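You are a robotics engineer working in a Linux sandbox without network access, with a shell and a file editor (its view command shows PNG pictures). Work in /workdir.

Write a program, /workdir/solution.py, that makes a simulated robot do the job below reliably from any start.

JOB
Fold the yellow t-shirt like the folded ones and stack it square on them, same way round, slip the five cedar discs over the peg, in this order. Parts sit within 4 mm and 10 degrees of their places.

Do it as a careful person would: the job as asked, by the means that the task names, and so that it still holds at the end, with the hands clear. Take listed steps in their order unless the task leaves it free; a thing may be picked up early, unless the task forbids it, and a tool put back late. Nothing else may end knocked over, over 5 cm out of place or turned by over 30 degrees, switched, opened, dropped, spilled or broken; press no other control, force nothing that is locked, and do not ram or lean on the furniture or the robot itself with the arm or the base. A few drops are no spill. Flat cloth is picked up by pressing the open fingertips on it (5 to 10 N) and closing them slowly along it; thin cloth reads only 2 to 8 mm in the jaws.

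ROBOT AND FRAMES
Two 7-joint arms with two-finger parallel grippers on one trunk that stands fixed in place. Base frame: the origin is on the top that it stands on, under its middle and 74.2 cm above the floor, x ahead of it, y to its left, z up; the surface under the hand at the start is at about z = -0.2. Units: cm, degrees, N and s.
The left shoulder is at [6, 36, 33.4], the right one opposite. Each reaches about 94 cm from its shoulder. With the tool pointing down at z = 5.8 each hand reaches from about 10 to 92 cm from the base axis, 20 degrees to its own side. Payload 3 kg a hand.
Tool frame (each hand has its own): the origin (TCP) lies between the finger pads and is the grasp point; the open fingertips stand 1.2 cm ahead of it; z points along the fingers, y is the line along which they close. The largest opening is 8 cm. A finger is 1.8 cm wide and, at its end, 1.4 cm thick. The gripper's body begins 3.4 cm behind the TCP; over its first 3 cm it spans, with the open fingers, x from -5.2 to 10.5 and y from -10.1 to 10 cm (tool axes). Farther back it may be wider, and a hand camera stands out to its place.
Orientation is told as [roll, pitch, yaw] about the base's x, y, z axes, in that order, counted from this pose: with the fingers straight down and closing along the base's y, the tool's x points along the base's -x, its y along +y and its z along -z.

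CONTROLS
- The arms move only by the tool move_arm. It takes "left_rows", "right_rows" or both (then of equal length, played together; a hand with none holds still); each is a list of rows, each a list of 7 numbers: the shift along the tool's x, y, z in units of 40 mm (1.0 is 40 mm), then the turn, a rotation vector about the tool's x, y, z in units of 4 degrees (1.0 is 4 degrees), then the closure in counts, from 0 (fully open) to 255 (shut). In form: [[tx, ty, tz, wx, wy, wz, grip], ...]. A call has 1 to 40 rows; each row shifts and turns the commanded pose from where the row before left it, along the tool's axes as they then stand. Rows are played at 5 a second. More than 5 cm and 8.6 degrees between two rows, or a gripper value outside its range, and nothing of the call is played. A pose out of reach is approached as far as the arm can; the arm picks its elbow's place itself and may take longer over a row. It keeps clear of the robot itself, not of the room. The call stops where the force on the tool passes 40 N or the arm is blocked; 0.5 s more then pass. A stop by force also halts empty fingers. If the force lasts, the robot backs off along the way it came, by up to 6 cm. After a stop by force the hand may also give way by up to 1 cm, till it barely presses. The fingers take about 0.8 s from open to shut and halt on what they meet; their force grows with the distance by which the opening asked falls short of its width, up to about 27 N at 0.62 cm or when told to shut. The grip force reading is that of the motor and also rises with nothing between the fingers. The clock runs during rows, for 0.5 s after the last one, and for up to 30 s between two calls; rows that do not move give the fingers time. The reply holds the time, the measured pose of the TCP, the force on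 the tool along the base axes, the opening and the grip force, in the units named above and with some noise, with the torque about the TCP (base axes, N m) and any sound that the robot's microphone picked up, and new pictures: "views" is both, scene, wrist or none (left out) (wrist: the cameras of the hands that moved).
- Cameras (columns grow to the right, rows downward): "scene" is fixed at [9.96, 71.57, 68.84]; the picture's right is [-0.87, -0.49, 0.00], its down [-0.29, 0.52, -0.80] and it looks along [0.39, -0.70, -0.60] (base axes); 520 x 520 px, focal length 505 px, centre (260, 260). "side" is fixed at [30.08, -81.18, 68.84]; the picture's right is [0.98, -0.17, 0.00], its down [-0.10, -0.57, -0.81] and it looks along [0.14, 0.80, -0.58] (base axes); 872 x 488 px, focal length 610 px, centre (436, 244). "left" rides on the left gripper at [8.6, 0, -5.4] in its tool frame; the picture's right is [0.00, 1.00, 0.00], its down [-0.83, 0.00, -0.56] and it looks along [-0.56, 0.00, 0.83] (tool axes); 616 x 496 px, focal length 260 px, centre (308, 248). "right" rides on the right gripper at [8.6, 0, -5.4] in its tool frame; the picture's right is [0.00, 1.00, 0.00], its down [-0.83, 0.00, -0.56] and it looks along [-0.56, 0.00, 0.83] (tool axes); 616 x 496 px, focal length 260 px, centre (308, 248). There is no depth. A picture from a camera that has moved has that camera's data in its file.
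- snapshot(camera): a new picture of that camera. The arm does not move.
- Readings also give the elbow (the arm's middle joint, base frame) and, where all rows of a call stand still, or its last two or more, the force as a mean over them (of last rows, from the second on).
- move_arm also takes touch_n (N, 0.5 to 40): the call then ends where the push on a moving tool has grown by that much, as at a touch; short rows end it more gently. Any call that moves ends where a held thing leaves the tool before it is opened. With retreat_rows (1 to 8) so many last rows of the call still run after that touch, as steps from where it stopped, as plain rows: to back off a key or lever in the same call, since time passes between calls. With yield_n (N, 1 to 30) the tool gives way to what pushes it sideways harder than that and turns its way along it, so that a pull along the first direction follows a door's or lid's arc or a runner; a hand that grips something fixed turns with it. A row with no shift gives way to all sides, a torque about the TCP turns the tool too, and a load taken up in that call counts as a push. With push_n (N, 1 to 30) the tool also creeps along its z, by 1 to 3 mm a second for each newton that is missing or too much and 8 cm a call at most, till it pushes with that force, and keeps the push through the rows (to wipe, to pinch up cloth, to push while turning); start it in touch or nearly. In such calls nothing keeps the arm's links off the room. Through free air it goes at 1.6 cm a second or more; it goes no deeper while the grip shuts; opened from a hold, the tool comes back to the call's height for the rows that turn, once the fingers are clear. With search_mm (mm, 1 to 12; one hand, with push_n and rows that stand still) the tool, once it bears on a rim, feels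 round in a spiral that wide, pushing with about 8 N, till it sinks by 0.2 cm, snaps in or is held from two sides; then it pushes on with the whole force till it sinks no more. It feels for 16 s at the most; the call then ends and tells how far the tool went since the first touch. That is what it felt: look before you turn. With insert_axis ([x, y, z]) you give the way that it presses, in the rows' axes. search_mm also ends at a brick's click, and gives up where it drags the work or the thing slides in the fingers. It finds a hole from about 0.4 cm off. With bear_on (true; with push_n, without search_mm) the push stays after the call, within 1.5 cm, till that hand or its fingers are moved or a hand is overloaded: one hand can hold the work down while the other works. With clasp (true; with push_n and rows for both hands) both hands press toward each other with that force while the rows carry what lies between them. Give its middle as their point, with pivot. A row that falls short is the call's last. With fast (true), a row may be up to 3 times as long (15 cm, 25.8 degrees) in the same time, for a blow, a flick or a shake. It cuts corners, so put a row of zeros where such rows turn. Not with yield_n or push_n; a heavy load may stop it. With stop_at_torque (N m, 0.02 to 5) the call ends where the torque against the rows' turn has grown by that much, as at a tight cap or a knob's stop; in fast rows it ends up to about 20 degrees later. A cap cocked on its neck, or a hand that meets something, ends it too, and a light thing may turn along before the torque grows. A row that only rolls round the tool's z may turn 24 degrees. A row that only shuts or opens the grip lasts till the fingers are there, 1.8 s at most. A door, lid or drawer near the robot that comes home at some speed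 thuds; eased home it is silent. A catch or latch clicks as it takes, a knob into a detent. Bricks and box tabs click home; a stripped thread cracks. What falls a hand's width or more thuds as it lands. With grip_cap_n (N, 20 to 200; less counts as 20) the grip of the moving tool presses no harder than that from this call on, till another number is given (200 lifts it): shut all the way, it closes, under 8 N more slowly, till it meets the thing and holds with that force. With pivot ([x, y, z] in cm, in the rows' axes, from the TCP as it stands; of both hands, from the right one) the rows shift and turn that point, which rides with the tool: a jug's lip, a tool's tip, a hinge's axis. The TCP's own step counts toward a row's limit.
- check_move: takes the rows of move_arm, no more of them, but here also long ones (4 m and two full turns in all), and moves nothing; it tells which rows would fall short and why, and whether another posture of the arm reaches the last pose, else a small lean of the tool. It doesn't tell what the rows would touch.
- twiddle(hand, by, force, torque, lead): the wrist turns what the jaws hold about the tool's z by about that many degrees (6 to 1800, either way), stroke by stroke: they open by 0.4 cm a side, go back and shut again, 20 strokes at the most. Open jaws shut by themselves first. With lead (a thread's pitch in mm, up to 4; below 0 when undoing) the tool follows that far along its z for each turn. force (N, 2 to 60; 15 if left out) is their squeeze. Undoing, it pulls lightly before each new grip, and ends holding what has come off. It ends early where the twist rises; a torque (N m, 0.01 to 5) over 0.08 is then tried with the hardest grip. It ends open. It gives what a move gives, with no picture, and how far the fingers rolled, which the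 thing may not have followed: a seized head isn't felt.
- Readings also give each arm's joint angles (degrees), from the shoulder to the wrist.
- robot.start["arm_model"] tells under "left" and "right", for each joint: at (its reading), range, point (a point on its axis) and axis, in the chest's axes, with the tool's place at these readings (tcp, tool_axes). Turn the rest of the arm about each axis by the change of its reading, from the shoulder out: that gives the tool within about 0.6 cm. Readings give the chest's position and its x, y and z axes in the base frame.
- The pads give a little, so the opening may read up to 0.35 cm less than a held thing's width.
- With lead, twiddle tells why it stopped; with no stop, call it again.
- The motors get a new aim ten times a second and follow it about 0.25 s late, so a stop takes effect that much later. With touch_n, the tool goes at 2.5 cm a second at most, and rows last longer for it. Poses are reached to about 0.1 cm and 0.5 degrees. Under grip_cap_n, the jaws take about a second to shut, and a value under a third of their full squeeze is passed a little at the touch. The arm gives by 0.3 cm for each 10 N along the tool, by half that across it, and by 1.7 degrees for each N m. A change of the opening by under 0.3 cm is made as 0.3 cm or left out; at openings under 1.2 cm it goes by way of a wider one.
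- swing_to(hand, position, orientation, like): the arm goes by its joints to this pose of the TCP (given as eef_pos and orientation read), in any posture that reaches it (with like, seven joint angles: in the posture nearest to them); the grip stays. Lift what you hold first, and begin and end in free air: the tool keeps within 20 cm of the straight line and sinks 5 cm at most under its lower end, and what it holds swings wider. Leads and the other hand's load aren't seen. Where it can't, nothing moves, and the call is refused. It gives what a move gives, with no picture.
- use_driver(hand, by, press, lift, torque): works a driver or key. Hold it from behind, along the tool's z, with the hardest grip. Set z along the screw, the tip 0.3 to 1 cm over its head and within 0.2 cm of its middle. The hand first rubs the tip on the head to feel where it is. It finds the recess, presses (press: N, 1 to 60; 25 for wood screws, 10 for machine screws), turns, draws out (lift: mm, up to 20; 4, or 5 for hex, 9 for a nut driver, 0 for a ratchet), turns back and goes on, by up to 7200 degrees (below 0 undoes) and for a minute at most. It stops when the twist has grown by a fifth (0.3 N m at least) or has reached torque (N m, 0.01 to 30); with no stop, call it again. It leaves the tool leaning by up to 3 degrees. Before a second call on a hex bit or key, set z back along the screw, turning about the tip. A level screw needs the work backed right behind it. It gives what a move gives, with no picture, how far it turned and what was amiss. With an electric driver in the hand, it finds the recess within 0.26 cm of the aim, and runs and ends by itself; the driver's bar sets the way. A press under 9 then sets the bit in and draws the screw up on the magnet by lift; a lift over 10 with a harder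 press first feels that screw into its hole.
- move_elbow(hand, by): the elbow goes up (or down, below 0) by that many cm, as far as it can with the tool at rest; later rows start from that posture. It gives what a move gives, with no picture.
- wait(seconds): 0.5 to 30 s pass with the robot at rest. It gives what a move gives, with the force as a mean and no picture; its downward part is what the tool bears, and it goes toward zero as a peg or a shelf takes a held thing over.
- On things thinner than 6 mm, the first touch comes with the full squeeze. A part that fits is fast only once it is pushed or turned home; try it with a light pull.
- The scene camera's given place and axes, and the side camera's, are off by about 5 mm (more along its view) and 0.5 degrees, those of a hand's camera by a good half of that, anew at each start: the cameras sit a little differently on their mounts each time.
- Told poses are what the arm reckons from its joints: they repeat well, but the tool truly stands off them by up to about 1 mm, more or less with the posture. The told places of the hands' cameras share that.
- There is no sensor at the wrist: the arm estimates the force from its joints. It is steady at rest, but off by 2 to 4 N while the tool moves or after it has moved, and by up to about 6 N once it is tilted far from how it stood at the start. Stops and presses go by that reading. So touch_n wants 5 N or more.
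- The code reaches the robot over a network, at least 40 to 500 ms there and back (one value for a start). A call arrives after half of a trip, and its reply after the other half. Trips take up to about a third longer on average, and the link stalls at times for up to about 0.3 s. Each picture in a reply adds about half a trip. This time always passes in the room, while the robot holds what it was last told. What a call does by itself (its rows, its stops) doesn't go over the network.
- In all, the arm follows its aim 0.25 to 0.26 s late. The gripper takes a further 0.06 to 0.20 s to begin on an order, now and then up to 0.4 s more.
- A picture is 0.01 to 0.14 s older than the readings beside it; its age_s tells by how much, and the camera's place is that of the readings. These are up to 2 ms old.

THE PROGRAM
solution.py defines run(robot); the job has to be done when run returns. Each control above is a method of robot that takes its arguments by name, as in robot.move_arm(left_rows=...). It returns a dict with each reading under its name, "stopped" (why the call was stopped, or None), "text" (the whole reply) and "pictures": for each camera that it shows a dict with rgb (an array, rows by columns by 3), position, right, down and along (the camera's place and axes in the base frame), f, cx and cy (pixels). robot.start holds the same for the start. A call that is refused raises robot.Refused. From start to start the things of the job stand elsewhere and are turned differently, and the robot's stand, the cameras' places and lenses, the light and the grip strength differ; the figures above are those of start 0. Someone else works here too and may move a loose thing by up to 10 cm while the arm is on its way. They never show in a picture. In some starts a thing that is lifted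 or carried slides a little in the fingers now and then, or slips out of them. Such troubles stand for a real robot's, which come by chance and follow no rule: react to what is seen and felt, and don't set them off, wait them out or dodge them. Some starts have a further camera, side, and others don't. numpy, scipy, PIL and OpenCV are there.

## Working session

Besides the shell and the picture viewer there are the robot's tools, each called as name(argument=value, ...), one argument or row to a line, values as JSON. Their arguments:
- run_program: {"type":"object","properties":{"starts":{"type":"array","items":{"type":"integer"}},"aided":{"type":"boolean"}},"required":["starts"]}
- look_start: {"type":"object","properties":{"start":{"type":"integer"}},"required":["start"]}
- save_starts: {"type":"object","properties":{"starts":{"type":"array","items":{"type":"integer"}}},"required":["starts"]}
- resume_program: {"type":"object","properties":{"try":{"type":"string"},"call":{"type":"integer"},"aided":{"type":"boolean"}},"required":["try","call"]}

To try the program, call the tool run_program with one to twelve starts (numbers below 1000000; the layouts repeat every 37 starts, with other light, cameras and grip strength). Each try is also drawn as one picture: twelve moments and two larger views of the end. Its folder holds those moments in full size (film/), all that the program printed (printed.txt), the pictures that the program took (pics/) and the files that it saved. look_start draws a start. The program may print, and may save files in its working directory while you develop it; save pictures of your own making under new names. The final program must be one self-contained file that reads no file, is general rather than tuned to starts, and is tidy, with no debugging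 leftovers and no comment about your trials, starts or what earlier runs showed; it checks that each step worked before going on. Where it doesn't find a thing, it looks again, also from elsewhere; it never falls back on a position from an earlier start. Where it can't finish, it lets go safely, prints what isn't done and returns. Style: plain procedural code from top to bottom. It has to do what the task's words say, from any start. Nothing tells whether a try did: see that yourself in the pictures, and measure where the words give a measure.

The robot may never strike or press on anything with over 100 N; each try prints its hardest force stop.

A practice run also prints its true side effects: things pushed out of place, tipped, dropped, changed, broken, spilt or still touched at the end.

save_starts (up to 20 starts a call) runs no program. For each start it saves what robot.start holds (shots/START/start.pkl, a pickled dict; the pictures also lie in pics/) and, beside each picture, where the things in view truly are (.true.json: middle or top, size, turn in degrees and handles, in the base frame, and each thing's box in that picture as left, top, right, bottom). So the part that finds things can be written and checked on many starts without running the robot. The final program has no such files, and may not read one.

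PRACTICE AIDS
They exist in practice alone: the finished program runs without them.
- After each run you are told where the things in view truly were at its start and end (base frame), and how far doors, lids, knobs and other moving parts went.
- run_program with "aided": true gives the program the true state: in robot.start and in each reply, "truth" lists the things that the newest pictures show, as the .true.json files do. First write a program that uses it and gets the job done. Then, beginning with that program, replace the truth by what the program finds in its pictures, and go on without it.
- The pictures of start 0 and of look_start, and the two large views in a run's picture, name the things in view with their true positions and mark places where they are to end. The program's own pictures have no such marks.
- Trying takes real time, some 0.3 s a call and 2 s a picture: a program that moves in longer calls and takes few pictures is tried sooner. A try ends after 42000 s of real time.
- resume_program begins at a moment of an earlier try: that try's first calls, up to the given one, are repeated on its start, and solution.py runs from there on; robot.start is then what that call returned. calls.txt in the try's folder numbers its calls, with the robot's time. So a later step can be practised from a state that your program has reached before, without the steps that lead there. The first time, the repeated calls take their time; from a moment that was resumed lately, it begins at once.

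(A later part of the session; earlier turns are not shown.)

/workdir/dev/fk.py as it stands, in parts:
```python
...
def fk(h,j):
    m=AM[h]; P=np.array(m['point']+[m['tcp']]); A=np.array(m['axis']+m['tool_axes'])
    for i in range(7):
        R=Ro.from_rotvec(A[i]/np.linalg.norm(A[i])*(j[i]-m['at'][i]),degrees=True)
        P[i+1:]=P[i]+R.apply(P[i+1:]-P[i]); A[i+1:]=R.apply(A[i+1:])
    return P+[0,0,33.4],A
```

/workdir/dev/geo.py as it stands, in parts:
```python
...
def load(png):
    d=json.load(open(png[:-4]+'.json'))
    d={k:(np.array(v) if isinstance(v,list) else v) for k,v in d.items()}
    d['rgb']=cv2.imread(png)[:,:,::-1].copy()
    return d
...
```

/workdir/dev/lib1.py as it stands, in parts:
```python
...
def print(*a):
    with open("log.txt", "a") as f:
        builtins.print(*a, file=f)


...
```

```bash
cd /workdir; cat dev/lib1.py; cat dev/fk.py; cat dev/geo.py; cat dev/tile.py
```

```text
import time, os, builtins, pickle
import numpy as np
import cv2
from scipy.spatial.transform import Rotation

START = int(os.getcwd().split("start")[-1].split("_")[0]) if "_start" in os.getcwd() else -1
VAR = START // 37
HANDS = ("left", "right")
DOWN = np.diag([-1.0, 1.0, -1.0])
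SHOULDER = {"left": np.array([6.0, 36.0]), "right": np.array([6.0, -36.0])}
MID_YAW = {"left": -45.0, "right": 45.0}
S = {"gap": {}, "n": 0}


def print(*a):
    with open("log.txt", "a") as f:
        builtins.print(*a, file=f)


def unit(deg):
    return np.array([np.cos(np.radians(deg)), np.sin(np.radians(deg))])


def heading(v):
    return np.degrees(np.arctan2(v[1], v[0]))


def wrap(deg, span=360.0):
    return (deg + span / 2) % span - span / 2


def place(hand, xy, z, yaw, lean=(0, 0), span=360.0):
    mid = heading(np.asarray(xy)[:2] - SHOULDER[hand]) + MID_YAW[hand]
    return np.array([xy[0], xy[1], z, mid + wrap(yaw - mid, span), lean[0], lean[1]], float)


def axes(q):
    return (Rotation.from_rotvec([-q[5], q[4], 0], degrees=True) * Rotation.from_euler("z", q[3], degrees=True)).as_matrix() @ DOWN


def measured(hand):
    r = S["last"]
    return np.array(r[hand + "_eef_pos"], float), Rotation.from_euler("xyz", r[hand + "_orientation"], degrees=True).as_matrix() @ DOWN


def pose(hand):
    p, R = measured(hand)
    up = -R[:, 2]
    lean = unit(heading(up)) * np.degrees(np.arccos(np.clip(up[2], -1, 1)))
    flat = Rotation.from_rotvec([lean[1], -lean[0], 0], degrees=True).as_matrix() @ R
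    return place(hand, p, p[2], heading(-flat[:, 0]), lean)


def rows_through(hand, path, gaps):
    p, R = measured(hand)
    rows = []
    for q, g in zip(path, gaps):
        Q = axes(q)
        w = Rotation.from_matrix(R.T @ Q).as_rotvec(degrees=True)
        rows.append([*map(float, R.T @ (q[:3] - p) / 4), *map(float, w / 4), float(np.clip(255 * (1 - g / 8), 0, 255))])
        p, R = q[:3], Q
    return rows


def note(r):
    S["last"] = r
    extra = [l[:130] for l in r["text"].split("chest axes:")[-1].split("\n")[1:] if "so far" not in l]
    if extra or r["stopped"]:
        print("   remark:", extra, r["stopped"] if not extra else "")
    return r


def go(ways, speed=22.0, turn=40.0, gap=None, **kw):
    ways = {h: np.vstack([pose(h), np.atleast_2d(w)]) for h, w in ways.items()}
    if gap is not None:
        for h in ways:
            S["gap"][h] = gap[h] if isinstance(gap, dict) else gap
    cost = np.max([np.maximum(np.linalg.norm(np.diff(w[:, :3], axis=0), axis=1) / speed, np.linalg.norm(np.diff(w[:, 3:], axis=0), axis=1) / turn) for w in ways.values()], axis=0)
    at = np.r_[0, np.cumsum(cost * 5 + 1e-6)]
    ticks = np.linspace(0, at[-1], int(np.ceil(at[-1])) + 1)[1:]
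    rows = {h: rows_through(h, np.stack([np.interp(ticks, at, c) for c in w.T], 1), [S["gap"][h]] * len(ticks)) for h, w in ways.items()}
    for i in range(0, len(ticks), 40):
        r = note(S["robot"].move_arm(**{h + "_rows": v[i:i + 40] for h, v in rows.items()}, **kw))
        if r["stopped"]:
            return False
    miss = max(np.linalg.norm(pose(h)[:3] - w[-1, :3]) for h, w in ways.items())
    if miss > 1:
        print("   SHORT by %.1f" % miss, {h: (np.round(w[-1], 1).tolist(), np.round(pose(h), 1).tolist(), r[h + "_joint angles"]) for h, w in ways.items()}, [l for l in r["text"].split("\n") if "row" in l])
    return miss < 1


def grip(hands, gaps, **kw):
    rows = [[0, 0, 0, 0, 0, 0, float(255 * (1 - g / 8))] for g in np.atleast_1d(gaps)]
    for h in hands:
        S["gap"][h] = float(np.atleast_1d(gaps)[-1])
    return note(S["robot"].move_arm(**{h + "_rows": rows for h in hands}, **kw))


def snap(cam):
    r = S["robot"].snapshot(camera=cam)
    for t in r.get("truth", []):
        S["truth"][t["name"]] = t
    return r["pictures"][cam]


def eye_pose(hand, eye, z, yaw, tilt=0.0):
    q = place(hand, eye, z, yaw, unit(yaw) * (34.2 - tilt))
    q[:3] -= axes(q) @ np.array([8.6, 0, -5.4])
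    return q


def up(q, dz):
    return q + np.array([0, 0, dz, 0, 0, 0])


def show(tag):
    r = S["last"]
    print(tag, "t=%.1f wall=%.0f" % (r["time"], time.time() - S["t0"]), *["%s %s F%s E%s gap %.2f/%.0f |" % (h[0], np.round(pose(h), 1).tolist(), r[h + "_ft_force"], np.round(r[h + "_elbow"]).tolist(), r[h + "_finger_gap"], r[h + "_finger_force"]) for h in HANDS])


def begin(robot):
    S.update(truth={t["name"]: t for t in robot.start.get("truth", [])}, robot=robot, last=robot.start, t0=time.time())
    for h in HANDS:
        S["gap"][h] = 0 if robot.start[h + "_finger_force"] > 8 else robot.start[h + "_finger_gap"]


def project(pic, P):
    d = np.asarray(P, float) - pic["position"]
    z = np.maximum(d @ pic["along"], 1e-3)
    return np.stack([pic["cx"] + pic["f"] * (d @ pic["right"]) / z, pic["cy"] + pic["f"] * (d @ pic["down"]) / z], -1)


def T(x, y):
    return S["o"] + np.multiply.outer(x, unit(S["ty"])) + np.multiply.outer(y, unit(S["ty"] + 90))


def inT(p):
    d = np.asarray(p)[..., :2] - S["o"]
    return np.stack([d @ unit(S["ty"]), d @ unit(S["ty"] + 90)], -1)


def keys():
    t = S["truth"]["yellow t-shirt"]
    return np.array(t["own_corners"] + [t["neck"]])


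def setup(robot):
    begin(robot)
    wb = S["truth"]["washing board"]
    S.update(z0=wb["foot_top_z"][0], ty=wb["yaw"] - 90, o=np.array(wb["centre"][:2]))


def ortho(tag, pic, z=0.4):
    X, Y = np.meshgrid(30 - (np.arange(520) + .5) / 8, 15 - (np.arange(760) + .5) / 8, indexing="ij")
    uv = project(pic, np.dstack([T(X, Y), X * 0 + S["z0"] + z])).astype("f") - .5
    im = cv2.remap(pic["rgb"], uv[..., 0], uv[..., 1], cv2.INTER_CUBIC)[:, :, ::-1].copy()
    for k, p in enumerate(inT(keys())):
        cv2.circle(im, (int((15 - p[1]) * 8), int((30 - p[0]) * 8)), 2, (255, 0, 0), -1)
        cv2.putText(im, "HhSsN"[k], (int((15 - p[1]) * 8) + 3, int((30 - p[0]) * 8)), 0, .45, (255, 0, 0), 1)
    S["n"] += 1
    cv2.imwrite("o%02d_%s.png" % (S["n"], tag), im)
    t = S["truth"]["yellow t-shirt"]
    pickle.dump((pic, t, S["z0"]), open("o%02d_%s.pkl" % (S["n"], tag), "wb"))
    print("  ", tag, "open", t["lies_open"], "top %.1f" % (t["top_z"] - S["z0"]), np.round(inT(keys()), 1).tolist())


def top(tag, at=(0, -42), h=48, z=0.4):
    ql, qr = pose("left"), pose("right")
    go({"left": [up(ql, max(0, 16 - ql[2])), place("left", T(0, 25), 35, S["ty"] - 60)], "right": [up(qr, max(0, 12 - qr[2])), eye_pose("right", T(*at), h, S["ty"], 5)]}, gap=8, speed=45, turn=100, fast=True)
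    pic = snap("right")
    ortho(tag, pic, z)
    return pic


def pair(a, b, z, lean=20, roll=np.zeros(2)):
    d = heading(np.asarray(a)[:2] - np.asarray(b)[:2])
    return {"left": place("left", a, S["z0"] + z, d + 180, roll + lean * unit(d)), "right": place("right", b, S["z0"] + z, d, roll - lean * unit(d))}


def chain(*steps):
    return {h: [s[h] for s in steps] for h in steps[0]}


def pinch(qs, opening=3.0, push=7, high=12):
    go({h: up(q, high) for h, q in qs.items()}, gap=opening, speed=45, turn=100, fast=True)
    go(qs)
    grip(qs, [opening] * 2 + list(np.linspace(opening, 0, 5)[1:]) + [0], push_n=push)
    show("pinch")


def release(hands, opening=3.0):
    grip(hands, [opening])
    ways = {}
    for h in hands:
        q = pose(h)
        ways[h] = [q + np.r_[-8 * axes(q)[:, 2], 0, 0, 0]]
    go(ways)


def elbow_out():
    r = S["robot"].swing_to(hand="right", position=[48.0, -45.0, 30.0], orientation=[0.0, 0.0, 30.0], like=[-70, 30, 55, 125, -35, 40, -20])
    note(r)
    print("elbow", r["right_elbow"], r["right_joint angles"], r["time"])


def first_lay():
    elbow_out()
    K = keys()
    A, B = K[2, :2], K[3, :2]
    u = unit(heading(B - A))
    qs = pair(B - .5 * u, A + .2 * u, 1.9)
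    go({"left": up(qs["left"], 20) + np.r_[15 * u, 0, 0, 0, 0], "right": up(qs["right"], 20)}, speed=45, turn=100, fast=True)
    pinch(qs, 3.4)
    go(chain({h: up(q, 10) for h, q in qs.items()}, pair(T(12, -22), T(12, -62), 40)))
    go(pair(T(12, -12), T(12, -72), 40), touch_n=5)
    w = np.linalg.norm(pose("left")[:2] - pose("right")[:2]) / 2 - .5
    go(chain(*[pair(T(x, -42 + w), T(x, -42 - w), z) for x, z in [(17, 30), (-12, 3)]]))
    release(HANDS)
    top("first")
import pickle,numpy as np
from scipy.spatial.transform import Rotation as Ro
AM=pickle.load(open('/workdir/shots/0/start.pkl','rb'))['arm_model']
def fk(h,j):
    m=AM[h]; P=np.array(m['point']+[m['tcp']]); A=np.array(m['axis']+m['tool_axes'])
    for i in range(7):
        R=Ro.from_rotvec(A[i]/np.linalg.norm(A[i])*(j[i]-m['at'][i]),degrees=True)
        P[i+1:]=P[i]+R.apply(P[i+1:]-P[i]); A[i+1:]=R.apply(A[i+1:])
    return P+[0,0,33.4],A
import numpy as np,cv2,json,pickle
def load(png):
    d=json.load(open(png[:-4]+'.json'))
    d={k:(np.array(v) if isinstance(v,list) else v) for k,v in d.items()}
    d['rgb']=cv2.imread(png)[:,:,::-1].copy()
    return d
def proj(p,P):
    d=np.asarray(P,float)-p['position']
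    z=d@p['along']
    return np.stack([p['cx']+p['f']*(d@p['right'])/z,p['cy']+p['f']*(d@p['down'])/z],-1),z
def ortho(p,z0,x0=-20,x1=100,y0=-110,y1=80,s=5):
    xs=x1-(np.arange(int((x1-x0)*s))+.5)/s; ys=y1-(np.arange(int((y1-y0)*s))+.5)/s
    X,Y=np.meshgrid(xs,ys,indexing='ij')
    uv,z=proj(p,np.stack([X,Y,X*0+z0],-1))
    uv[z<1]=-100
    return cv2.remap(p['rgb'],(uv[...,0]-.5).astype('f'),(uv[...,1]-.5).astype('f'),cv2.INTER_LINEAR)
import sys,cv2,numpy as np
# usage: tile.py out cols width files...
out,cols,w=sys.argv[1],int(sys.argv[2]),int(sys.argv[3])
ims=[]
for f in sys.argv[4:]:
    crop=None
    if '@' in f: f,c=f.split('@'); crop=list(map(int,c.split(',')))
    im=cv2.imread(f)
    if crop: im=im[crop[1]:crop[3],crop[0]:crop[2]]
    im=cv2.resize(im,(w,int(im.shape[0]*w/im.shape[1])),interpolation=cv2.INTER_CUBIC if w>im.shape[1] else cv2.INTER_AREA)
    p=f.split('/'); cv2.putText(im,(p[1] if len(p)>2 else '')+' '+p[-1][:-4],(3,14),0,0.45,(255,0,255),1)
    ims.append(im)
rows=[]
for i in range(0,len(ims),cols):
    r=ims[i:i+cols]; h=max(x.shape[0] for x in r)
    r=[np.pad(x,((0,h-x.shape[0]),(0,0),(0,0))) for x in r]
    r=np.hstack(r); rows.append(np.pad(r,((0,0),(0,min(cols,len(ims))*w-r.shape[1]),(0,0))))
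cv2.imwrite('view/'+out+'.jpg',np.vstack(rows),[1,92])
```

```bash
cd /workdir; python3 dev/tile.py a 2 760 start0/pics/000_scene.png start0/pics/000_side.png start0/pics/000_left.png start0/pics/000_right.png; ls runs; ls runs/006* runs/007* | grep -E "^o.*png|runs" | head -120 | tr '\n' ' '; cat shots/0/pics/*side*.true.json | head -c 5000
```

```text
003_start8
004_start8
005_start12
005_start19
005_start7
005_start8
006_start0
006_start18
006_start25
006_start33
006_start7
007_start136
007_start25
007_start62
007_start99
008_start14
008_start6
008_start9
009_start173
009_start210
009_start247
009_start25
009_start62
009_start99
runs/006_start0: runs/006_start18: runs/006_start25: runs/006_start33: runs/006_start7: runs/007_start136: o01_first.png o02_second.png o03_third.png runs/007_start25: o01_first.png o02_second.png o03_third.png runs/007_start62: o01_first.png o02_second.png o03_third.png runs/007_start99: o01_first.png o02_second.png o03_third.png {"time_s": 0.0, "things": [{"name": "yellow t-shirt", "centre": [60.0, -36.0, 2.8], "corners": [[68.8, -30.2, 0.3], [50.3, -28.1, 1.7], [51.1, -38.0, 7.2], [66.9, -46.6, 0.0]], "top_z": 9.8, "own_corners": [[56.8, -37.1, 0.6], [59.3, -37.8, -0.1], [65.7, -44.7, -0.1], [57.5, -26.0, -0.1]], "lies_open": 0.21, "neck": [64.4, -34.4, 0.0], "box": [510, 376, 684, 488]}, {"name": "cedar disc", "centre": [30.3, -2.8, 1.2], "size": [3.6, 3.6, 1.6], "yaw": 84.0, "tilt": 21, "foot_top_z": [-0.3, 2.7], "box": [343, 294, 365, 316]}, {"name": "cedar disc", "centre": [28.7, 7.2, 1.4], "size": [3.6, 3.6, 1.6], "yaw": 96.0, "tilt": 0, "foot_top_z": [0.6, 2.2], "box": [331, 260, 351, 278]}, {"name": "cedar disc", "centre": [28.0, 13.8, 1.4], "size": [3.6, 3.6, 1.6], "yaw": 96.0, "tilt": 0, "foot_top_z": [0.6, 2.2], "box": [326, 240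, 346, 257]}, {"name": "cedar disc", "centre": [27.4, 20.4, 1.4], "size": [3.6, 3.6, 1.6], "yaw": 96.0, "tilt": 0, "foot_top_z": [0.6, 2.2], "box": [321, 221, 340, 237]}, {"name": "cedar disc", "centre": [22.7, 29.6, 1.1], "size": [3.6, 3.6, 1.6], "yaw": 67.0, "tilt": 18, "foot_top_z": [-0.4, 2.5], "box": [298, 201, 316, 216]}, {"name": "folded green t-shirt", "centre": [55.0, 21.5, 3.7], "size": [18.9, 22.9, 2.1], "yaw": 97.0, "tilt": 0, "foot_top_z": [2.7, 4.7], "box": [408, 175, 531, 235]}, {"name": "folded blue t-shirt", "centre": [55.0, 22.4, 1.6], "size": [18.9, 22.9, 2.1], "yaw": 94.0, "tilt": 0, "foot_top_z": [0.3, 2.8], "box": [411, 204, 530, 241]}, {"name": "washing board", "centre": [50.8, 21.6, 4.6], "size": [23.0, 35.0, 9.6], "yaw": 96.0, "tilt": 0, "foot_top_z": [-0.2, 9.4], "box": [353, 180, 549, 268]}, {"name": "orange towel", "centre": [59.0, 49.4, 2.3], "corners": [[70.1, 42.7, 2.0], [55.2, 60.5, 2.2], [49.4, 46.6, 1.3], [70.0, 39.6, 1.2]], "top_z": 7.8, "own_corners": [[58.5, 57.5, 0.3], [49.4, 46.6, 1.3], [68.5, 45.3, 0.1], [55.1, 55.1, 5.1]], "lies_open": 0.24, "box": [420, 121, 514, 173]}, {"name": "cedar board", "centre": [28.0, 13.8, 0.2], "size": [32.0, 5.5, 0.8], "yaw": 96.0, "tilt": 0, "foot_top_z": [-0.2, 0.6], "box": [312, 207, 366, 312]}]}
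```

View /workdir/view/a.jpg

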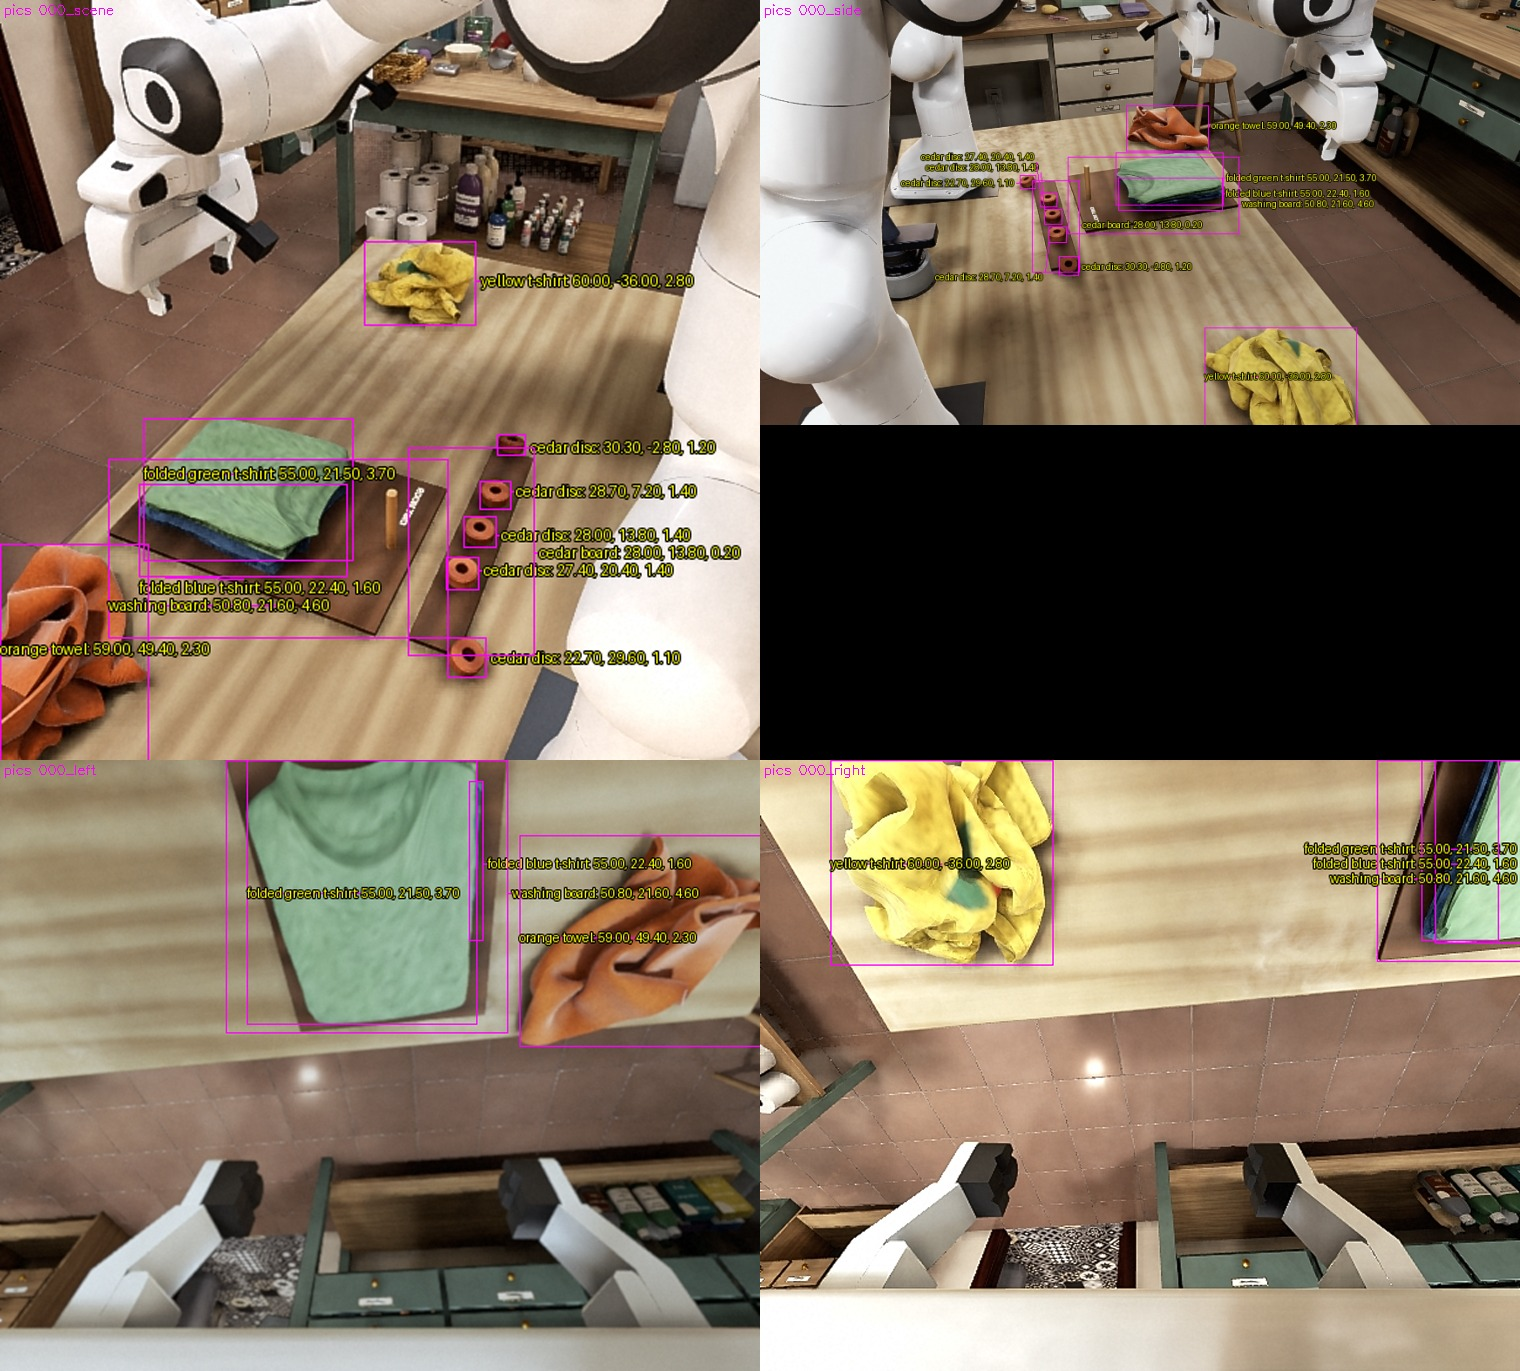

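```bash
cd /workdir; python3 dev/tile.py a 3 600 runs/007*/o0*.png; ls runs/009*/o*.png; ls runs/006_start0; cat dev/e6.py; cat dev/e4.py
```

```text
runs/009_start173/o01_first.png
runs/009_start173/o02_second.png
runs/009_start173/o03_d1.png
runs/009_start173/o04_d2.png
runs/009_start173/o05_stack.png
runs/009_start210/o01_first.png
runs/009_start210/o02_second.png
runs/009_start210/o03_d1.png
runs/009_start210/o04_d2.png
runs/009_start210/o05_stack.png
runs/009_start247/o01_first.png
runs/009_start247/o02_second.png
runs/009_start247/o03_d1.png
runs/009_start247/o04_d2.png
runs/009_start247/o05_stack.png
runs/009_start25/o01_first.png
runs/009_start25/o02_second.png
runs/009_start25/o03_d1.png
runs/009_start25/o04_d2.png
runs/009_start25/o05_stack.png
runs/009_start62/o01_first.png
runs/009_start62/o02_second.png
runs/009_start62/o03_d1.png
runs/009_start62/o04_d2.png
runs/009_start62/o05_stack.png
runs/009_start99/o01_first.png
runs/009_start99/o02_second.png
runs/009_start99/o03_d1.png
runs/009_start99/o04_d2.png
runs/009_start99/o05_stack.png
calls.txt
film
film.png
log.txt
pics
printed.txt
solution.py

def frame():
    K = keys()[:, :2]
    o = (K[0] + K[1]) / 2
    v = unit(heading(K[4] - o))
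    return o, v, np.linalg.norm(K[4] - o)


def order(a, b):
    return (a, b) if (a - b) @ unit(120) > 0 else (b, a)


def dfold(a, b, n, h=17, roll=25):
    a, b = order(a, b)
    pinch(pair(a, b, 1.8, 10), 3.0)
    P = lambda d, z, r=0: pair(a + d * n, b + d * n, z, 10, r * n)
    go(chain(P(-2, 5), P(-h + 2, h + 2)))
    snap("left"); snap("scene")
    go(chain(P(-h + 2, h), P(-4, 6, roll), P(0, 2.2, roll)), speed=15)
    show("dfold")
    release(HANDS)


def run(robot):
    setup(robot)
    first_lay()
    K = keys()[:, :2]
    if VAR % 4 < 2:
        a = K[3] + 7 * unit(heading(K[4] - K[3])) - 1.0 * unit(S["ty"])
        b = K[0] + 1.5 * unit(heading(K[4] - K[0]))
        pinch(pair(a, b, 1.8), 3.0)
        P = lambda x, z, w=15.5, l=15: pair(T(x, -40 + w), T(x, -40 - w), z, l)
        go(chain(pair(a, b, 14), P(15, 45, 13)))
        go(P(15, 45, 19), touch_n=5)
        w = np.linalg.norm(pose("left")[:2] - pose("right")[:2]) / 2 - .4
        show("stretch %.1f" % (2 * w)); snap("scene"); snap("side")
        go(chain(P(29, 44, w), P(-13, 2.5, w)))
    else:
        a, b = K[0], K[1]
        u = unit(heading(a - b)); n = unit(heading(a - b) + 90)
        a, b = a - 1.2 * u + 0.8 * n, b + 1.2 * u + 0.8 * n
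        w = np.linalg.norm(a - b) / 2
        pinch(pair(a, b, 1.8), 3.0)
        P = lambda x, z, l=20: pair(T(x, -38 + w), T(x, -38 - w), z, l)
        go(chain(P(8, 14), P(25, 46), P(30, 44), P(30, 35)))
        show("hang"); snap("scene"); snap("side")
        go(chain(P(15, 35), P(-18, 2.5, 10)))
    release(HANDS)
    top("second")
    o, v, L = frame()
    u = unit(heading(v) + 90)
    if VAR % 4 == 0:
        dfold(o + 9.4 * u + 1.2 * v, o + 9.4 * u + 37.3 * v, u)
    else:
        a, b = order(o + 9.4 * u + 1.2 * v, o + 9.4 * u + 37.3 * v)
        pinch(pair(a, b, 1.8, 10), 3.0)
        d = S["ty"] + 70
        turn = d - heading(a - b)
        u, v = unit(heading(u) + turn), unit(heading(v) + turn)
        o = T(2, -40) - 20 * v
        a2, b2 = order(o + 9.4 * u + 1.2 * v, o + 9.4 * u + 37.3 * v)
        P = lambda d, z, r=0: pair(a2 + d * u, b2 + d * u, z, 10, r * u)
        back = 30 if u @ unit(S["ty"]) < 0 else 24
        go(chain(pair(a, b, 20, 10), P(-back, 40)))
        snap("scene"); snap("left")
        go(chain(P(-back, back + 1), P(-4, 6, 25), P(0, 2.2, 25)), speed=18)
        release(HANDS)
    top("d1")
    dfold(o - 9.4 * u + 1.2 * v, o - 9.4 * u + 37.3 * v, -u)
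    top("d2")
    a, b = o + 17.5 * v + 7.5 * u, o + 17.5 * v - 7.5 * u
    a, b = b, a
    print("cross heading", heading(a - b))
    pinch(pair(a, b, 2.0), 3.0)
    P = lambda x, z, r=0: pair(T(x, 7), T(x, -8), 4.9 + z, 20, r * unit(S["ty"]))
    go(chain(pair(a, b, 32), P(-6, 32)))
    snap("scene"); snap("side"); snap("left")
    go(chain(P(-8, 25), P(11, 6.5, 25), P(15.5, 2.6, 25)), speed=15)
    release(HANDS)
    top("stack", (4, -8), 40, 5.5)
    snap("scene"); snap("side")

def run(robot):
    setup(robot)
    first_lay()
    K = keys()
    a, b = K[0, :2], K[1, :2]
    u = unit(heading(a - b)); n = unit(heading(a - b) + 90)
    ins = [1.2, 1.2, 1.2, 4.5][VAR]
    a, b = a - ins * u + 0.8 * n, b + ins * u + 0.8 * n
    w = np.linalg.norm(a - b) / 2
    pinch(pair(a, b, 1.8), 3.0)
    P = lambda x, z: pair(T(x, -42 + w), T(x, -42 - w), z)
    go(chain(P(4, 14), P(-12, 46)))
    show("hang"); snap("scene"); snap("side"); print(keys().tolist())
    if VAR == 1:
        go(chain(P(-22, 40), P(18, 3)), speed=60, fast=True)
    elif VAR == 2:
        go(chain(P(12, 44), P(-20, 44), P(-20, 30), P(0, 8), P(18, 3)), speed=72, fast=True)
    else:
        go(chain(P(-22, 40), P(18, 3)))
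    show("laid")
    release(HANDS)
    top("second")
    K = keys()
    hem = (K[0, :2] + K[1, :2]) / 2
    u = unit(heading(K[0] - K[1])); n = unit(heading(K[0] - K[1]) + 90)
    a, b = K[3, :2], K[2, :2]
    c = hem + 27 * n
    a, b = a + unit(heading(c - a)) * .8, b + unit(heading(c - b)) * .8
    pinch(pair(a, b, 2.0), 3.0)
    go(chain(pair(a, b, 5), pair(c + 22 * u, c - 22 * u, 4)))
    go(pair(c + 32 * u, c - 32 * u, 2.5), touch_n=5)
    show("stretched")
    release(HANDS)
    top("third")
```

View /workdir/view/a.jpg

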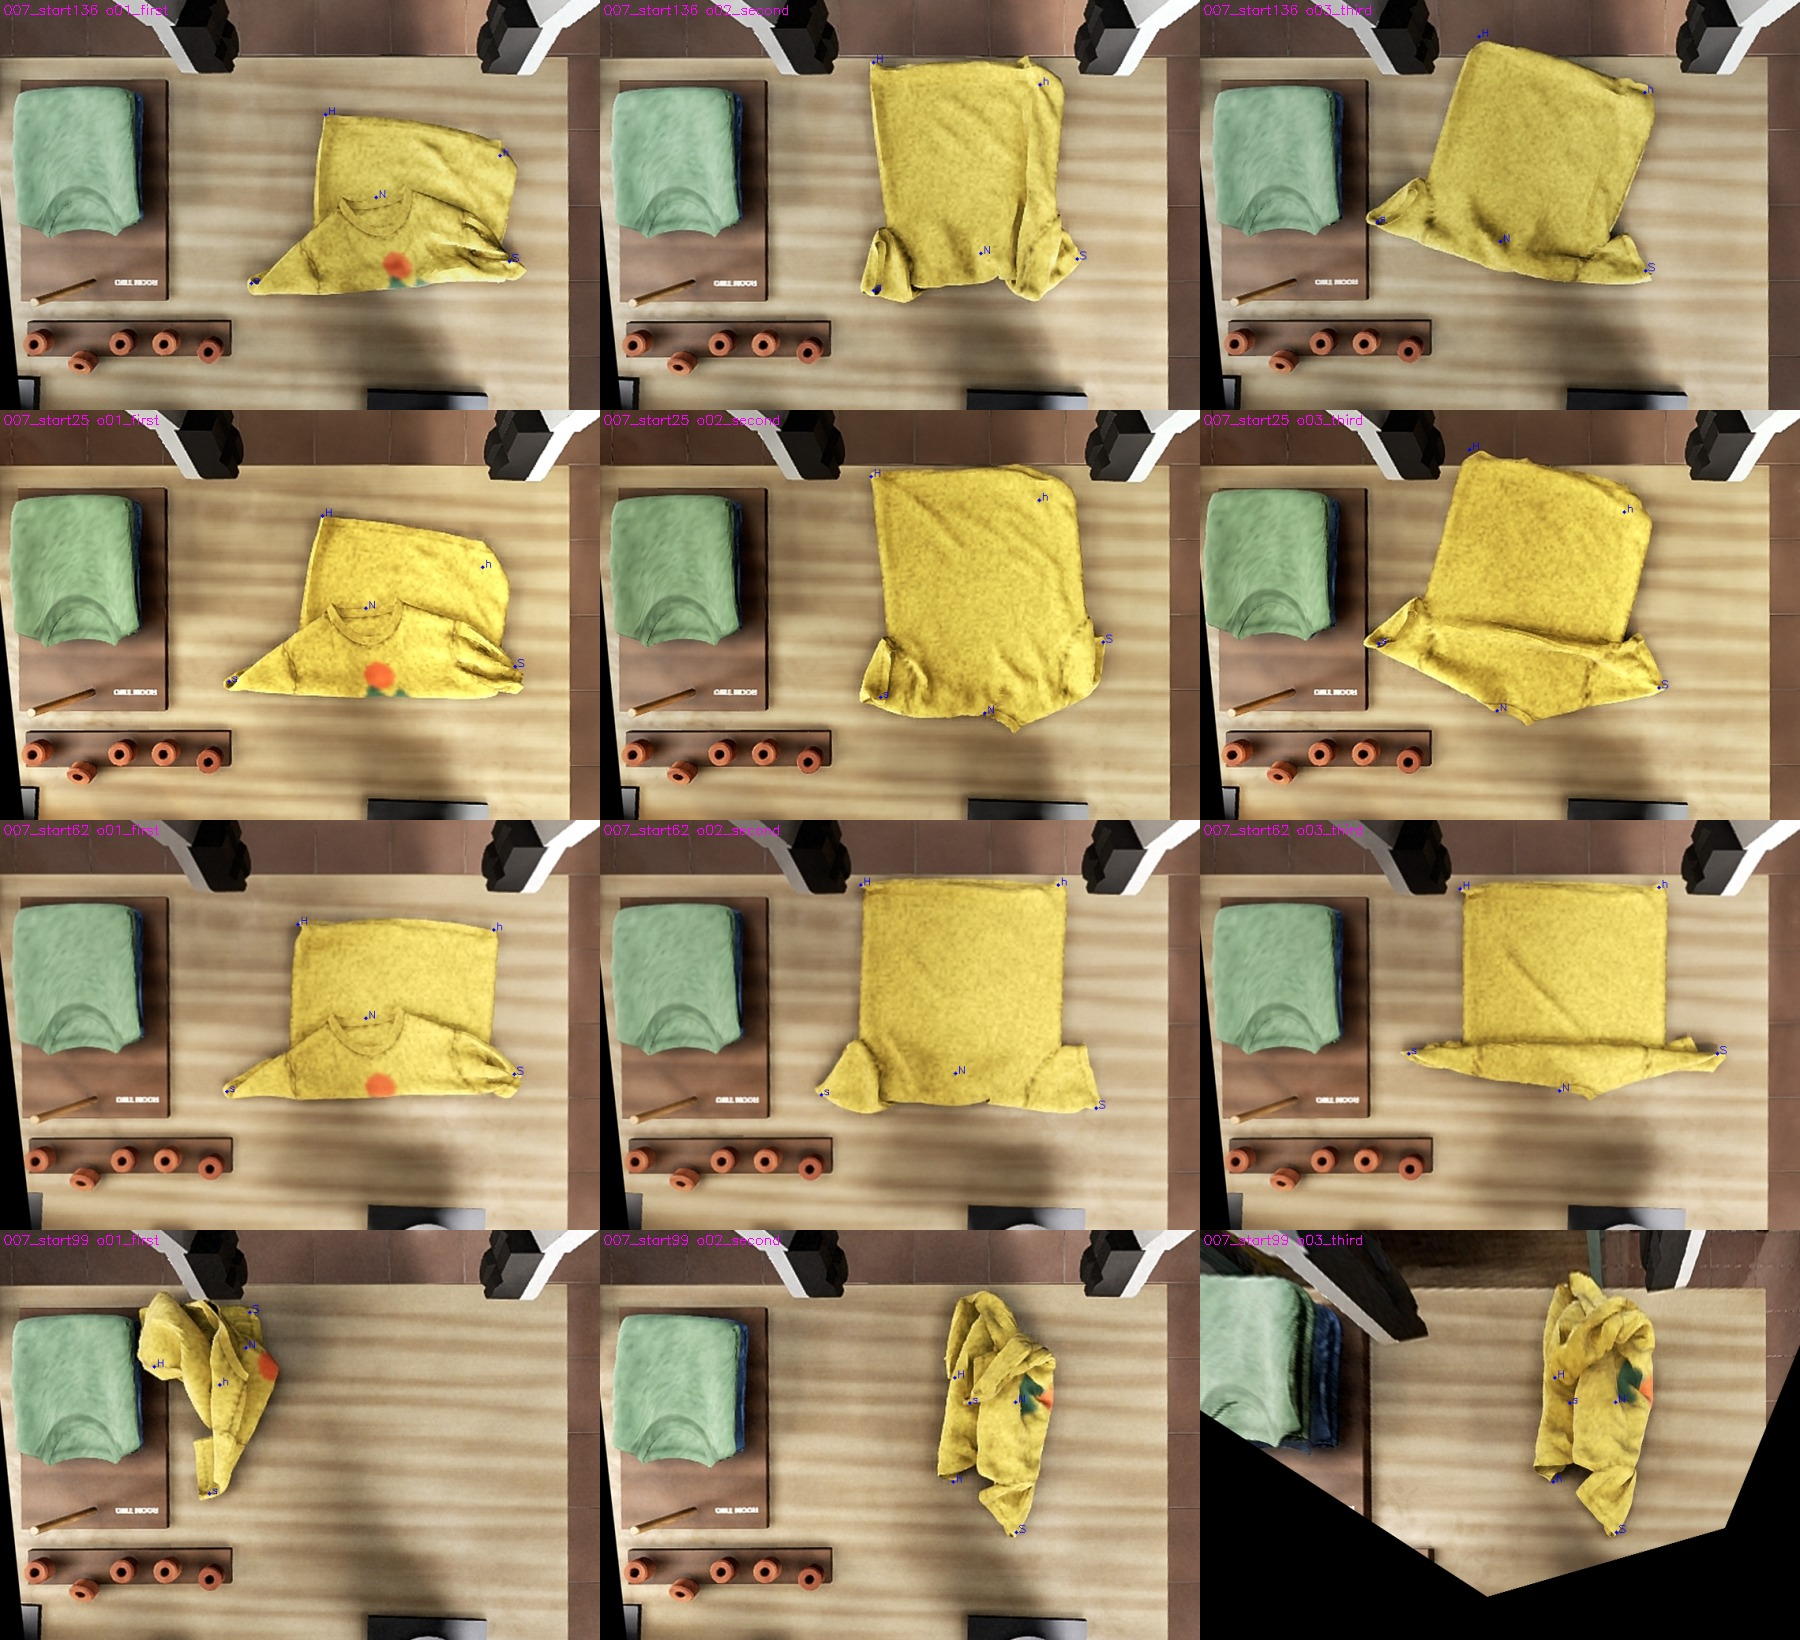

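```bash
cd /workdir; cat dev/e5.py; python3 - <<'E'
import pickle,numpy as np,json,glob
np.set_printoptions(precision=1,suppress=True,linewidth=200)
AM=pickle.load(open('shots/0/start.pkl','rb'))['arm_model']
for k,v in AM['right'].items(): print(k,np.round(np.array(v),2).tolist())
for s in range(37):
    th={}
    for f in glob.glob(f'shots/{s}/pics/*.true.json'):
        for t in json.load(open(f))['things']: th[t['name']]=t
    wb=th['washing board']; a=np.radians(wb['yaw']-90); o=np.array(wb['centre'][:2]); R=np.array([[np.cos(a),np.sin(a)],[-np.sin(a),np.cos(a)]])
    print(s,'ty %d'%(wb['yaw']-90),'L',(R@([6,36]-o)).round().astype(int),'R',(R@([6,-36]-o)).round().astype(int),end=' | ' if s%3<2 else '\n')
E
```

```text
def wrist_dist(h, q):
    z = axes(q)[:, 2]
    e = np.r_[unit(heading(q[:2] - 20.7 * z[:2] - SHOULDER[h])), 0]
    e = e - z * (e @ z); e /= np.linalg.norm(e)
    return np.linalg.norm(q[:3] - 20.7 * z - 8.8 * e - np.r_[SHOULDER[h], 33.4])


def run(robot):
    setup(robot)
    rng = np.random.default_rng(START)
    home = {"left": place("left", (48, 30), 30, -30), "right": place("right", (48, -45), 30, 30)}
    go(home, gap=3)
    like = {h: S["last"][h + "_joint angles"] for h in HANDS}
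    data = []
    while len(data) < 240 and time.time() - S["t0"] < 420:
        c = np.array([rng.uniform(25, 65), rng.uniform(-55, 20)])
        d = 90 + rng.uniform(-100, 100)
        z = rng.choice([17, 17, 17, 40])
        lean = rng.choice([0, 10, 20, 30])
        far, near = [pair(c + w * unit(d), c - w * unit(d), z, lean) for w in (21, 4)]
        if not all(26 < wrist_dist(h, p[h]) < 69 and abs(p[h][3] - heading(p[h][:2] - SHOULDER[h]) - MID_YAW[h]) < 150 and p[h][0] > 22 for p in (far, near) for h in HANDS):
            continue
        for stage, p in enumerate((far, near)):
            ok = go(p, speed=60 if stage == 0 else 10, turn=110, fast=True)
            r = S["last"]
            data.append(dict(stage=stage, ok=ok, goal=p, pose={h: pose(h) for h in HANDS}, joints={h: r[h + "_joint angles"] for h in HANDS}, text=r["text"]))
            if not ok:
                break
        if stage:
            go(far, speed=60, turn=110, fast=True)
        if not go(home, speed=60, turn=110, fast=True):
            print("STUCK")
            for h in HANDS + HANDS:
                try:
                    note(robot.swing_to(hand=h, position=home[h][:3].tolist(), orientation=[0, 0, float(home[h][3])], like=like[h]))
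                except robot.Refused as e:
                    print("refused", e)
        pickle.dump(data, open("data.pkl", "wb"))
at [13.78, 16.31, 3.84, 97.16, -1.2, 66.55, 18.0]
range [[-164.0, 164.0], [-99.0, 99.0], [-164.0, 164.0], [6.0, 174.0], [-164.0, 164.0], [-33.0, 179.0], [-209.0, 119.0]]
point [[6.0, -36.0, 0.0], [6.0, -36.0, 0.0], [14.62, -33.89, 30.33], [22.16, -31.47, 28.02], [58.86, -19.77, 20.31], [58.86, -19.77, 20.31], [67.23, -17.06, 9.61]]
axis [[0.0, 0.0, 1.0], [-0.24, 0.97, 0.0], [0.27, 0.07, 0.96], [-0.3, 0.95, 0.02], [0.87, 0.28, -0.4], [-0.31, 0.95, -0.0], [0.0, -0.0, -1.0]]Traceback (most recent call last):
    return bound(*args, **kwds)
numpy._core._exceptions._UFuncOutputCastingError: Cannot cast ufunc 'multiply' output from dtype('float64') to dtype('bool') with casting rule 'same_kind'

During handling of the above exception, another exception occurred:

Traceback (most recent call last):
  File "<stdin>", line 4, in <module>
numpy._core._exceptions._UFuncOutputCastingError: Cannot cast ufunc 'multiply' output from dtype('float64') to dtype('bool') with casting rule 'same_kind'
```

```bash
cd /workdir; python3 - <<'E'
import pickle,numpy as np,json,glob
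np.set_printoptions(precision=1,suppress=True,linewidth=200)
AM=pickle.load(open('shots/0/start.pkl','rb'))['arm_model']
print({k:v for k,v in AM['right'].items() if k not in('at','range','point','axis')}, AM['left']['range'])
LAY=[]
for s in range(37):
    th={}; discs={}
    for f in glob.glob(f'shots/{s}/pics/*.true.json'):
        for t in json.load(open(f))['things']:
            th[t['name']]=t
            if t['name']=='cedar disc': discs[tuple(t['centre'])]=t
    th['discs']=list(discs.values()); LAY.append(th)
    wb=th['washing board']; a=np.radians(wb['yaw']-90); o=np.array(wb['centre'][:2]); R=np.array([[np.cos(a),np.sin(a)],[-np.sin(a),np.cos(a)]])
    f=lambda p:(R@(np.array(p[:2])-o)).round().astype(int)
    print(s,'ty %d'%(wb['yaw']-90),'L',f([6,36]),'R',f([6,-36]),'cb',f(th['cedar board']['centre']) if 'cedar board' in th else None,end=' | ' if s%3<2 else '\n')
pickle.dump(LAY,open('dev/lay.pkl','wb'))
print(set(k for t in LAY for k in t))
import sys; sys.path.insert(0,'dev')
from fk import fk
D=[d for f in glob.glob('runs/008*/data.pkl') for d in pickle.load(open(f,'rb'))]
sw={'left':[],'right':[]}
for d in D:
  if d['ok']:
    for h in sw:
        P,A=fk(h,d['joints'][h]); S,E,W=P[0],P[3],P[4]
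        a=(W-S)/np.linalg.norm(W-S); upv=np.array([0,0,1.])-a*a[2]; upv/=np.linalg.norm(upv); l=np.cross(upv,a)
        sw[h].append(np.degrees(np.arctan2((E-S)@l,(E-S)@upv)))
for h in sw: print(h,np.percentile(sw[h],[1,10,25,50,75,90,99]))
import collections,re
print(collections.Counter((d['stage'],re.sub(r'[-\d.]+','#',' '.join(l for l in d['text'].split('chest axes:')[-1].split('\n')[1:] if 'so far' not in l))[:200]) for d in D))
E
```

```text
{'slides': [False, False, False, False, False, False, False], 'tcp': [67.23, -17.07, -0.39], 'tool_axes': [[-1.0, 0.0011, -0.0003], [0.0011, 1.0, -0.0003], [0.0003, -0.0003, -1.0]]} [[-164.0, 164.0], [-99.0, 99.0], [-164.0, 164.0], [6.0, 174.0], [-164.0, 164.0], [-33.0, 179.0], [-209.0, 119.0]]
0 ty 6 L [-43  19] R [-51 -53] cb [-23  -5] | 1 ty -11 L [-45  10] R [-31 -61] cb [-23  -5] | 2 ty 9 L [-28  27] R [-39 -44] cb None
3 ty -5 L [-44  29] R [-37 -43] cb [-24  -5] | 4 ty -13 L [-46  12] R [-30 -59] cb [-23  -6] | 5 ty -14 L [-42   7] R [-25 -62] cb None
6 ty -4 L [-33  33] R [-28 -39] cb None | 7 ty -3 L [-43   9] R [-39 -63] cb None | 8 ty 2 L [-40  19] R [-42 -53] cb None
9 ty -6 L [-33  34] R [-25 -37] cb None | 10 ty -3 L [-44  18] R [-41 -54] cb None | 11 ty 10 L [-30  19] R [-42 -52] cb None
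12 ty 5 L [-31  23] R [-37 -48] cb None | 13 ty 3 L [-26  24] R [-30 -48] cb None | 14 ty -14 L [-38  32] R [-21 -38] cb None
15 ty -14 L [-47  19] R [-30 -51] cb None | 16 ty -3 L [-39  34] R [-35 -38] cb None | 17 ty -12 L [-38  27] R [-23 -44] cb None
18 ty -9 L [-45   3] R [-34 -68] cb None | 19 ty 8 L [-29  25] R [-39 -46] cb None | 20 ty 10 L [-26  30] R [-39 -41] cb None
21 ty 9 L [-27  30] R [-38 -41] cb None | 22 ty -4 L [-42  27] R [-37 -44] cb None | 23 ty 10 L [-36  30] R [-49 -41] cb None
24 ty -15 L [-52  32] R [-33 -38] cb [-23  -6] | 25 ty 2 L [-39  19] R [-42 -53] cb None | 26 ty -9 L [-38  16] R [-26 -55] cb None
27 ty -4 L [-43  18] R [-38 -54] cb None | 28 ty -11 L [-41  30] R [-27 -40] cb None | 29 ty -30 L [-50  -6] R [-14 -69] cb [-24  -5]
30 ty 6 L [-37  28] R [-44 -44] cb None | 31 ty -9 L [-45   8] R [-34 -63] cb None | 32 ty -2 L [-32  38] R [-29 -34] cb None
33 ty 4 L [-45  12] R [-50 -60] cb [-24  -5] | 34 ty 14 L [-35  25] R [-52 -45] cb [-23  -5] | 35 ty 12 L [-38  31] R [-53 -39] cb [-23  -6]
36 ty -1 L [-43  25] R [-42 -47] cb None | {'yellow t-shirt', 'cedar disc', 'orange towel', 'discs', 'folded blue t-shirt', 'washing board', 'folded green t-shirt', 'cedar board'}
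left [-41.8 -14.    3.7  39.8  63.3  76.6  86.1]
right [-89.3 -76.  -67.9 -47.8 -11.    2.9  26.5]
Counter({(0, ''): 244, (1, ''): 213, (1, 'stopped in row # (left hand): the arm was blocked (arm near the other arm); the commanded pose is now the measured one'): 28})
```

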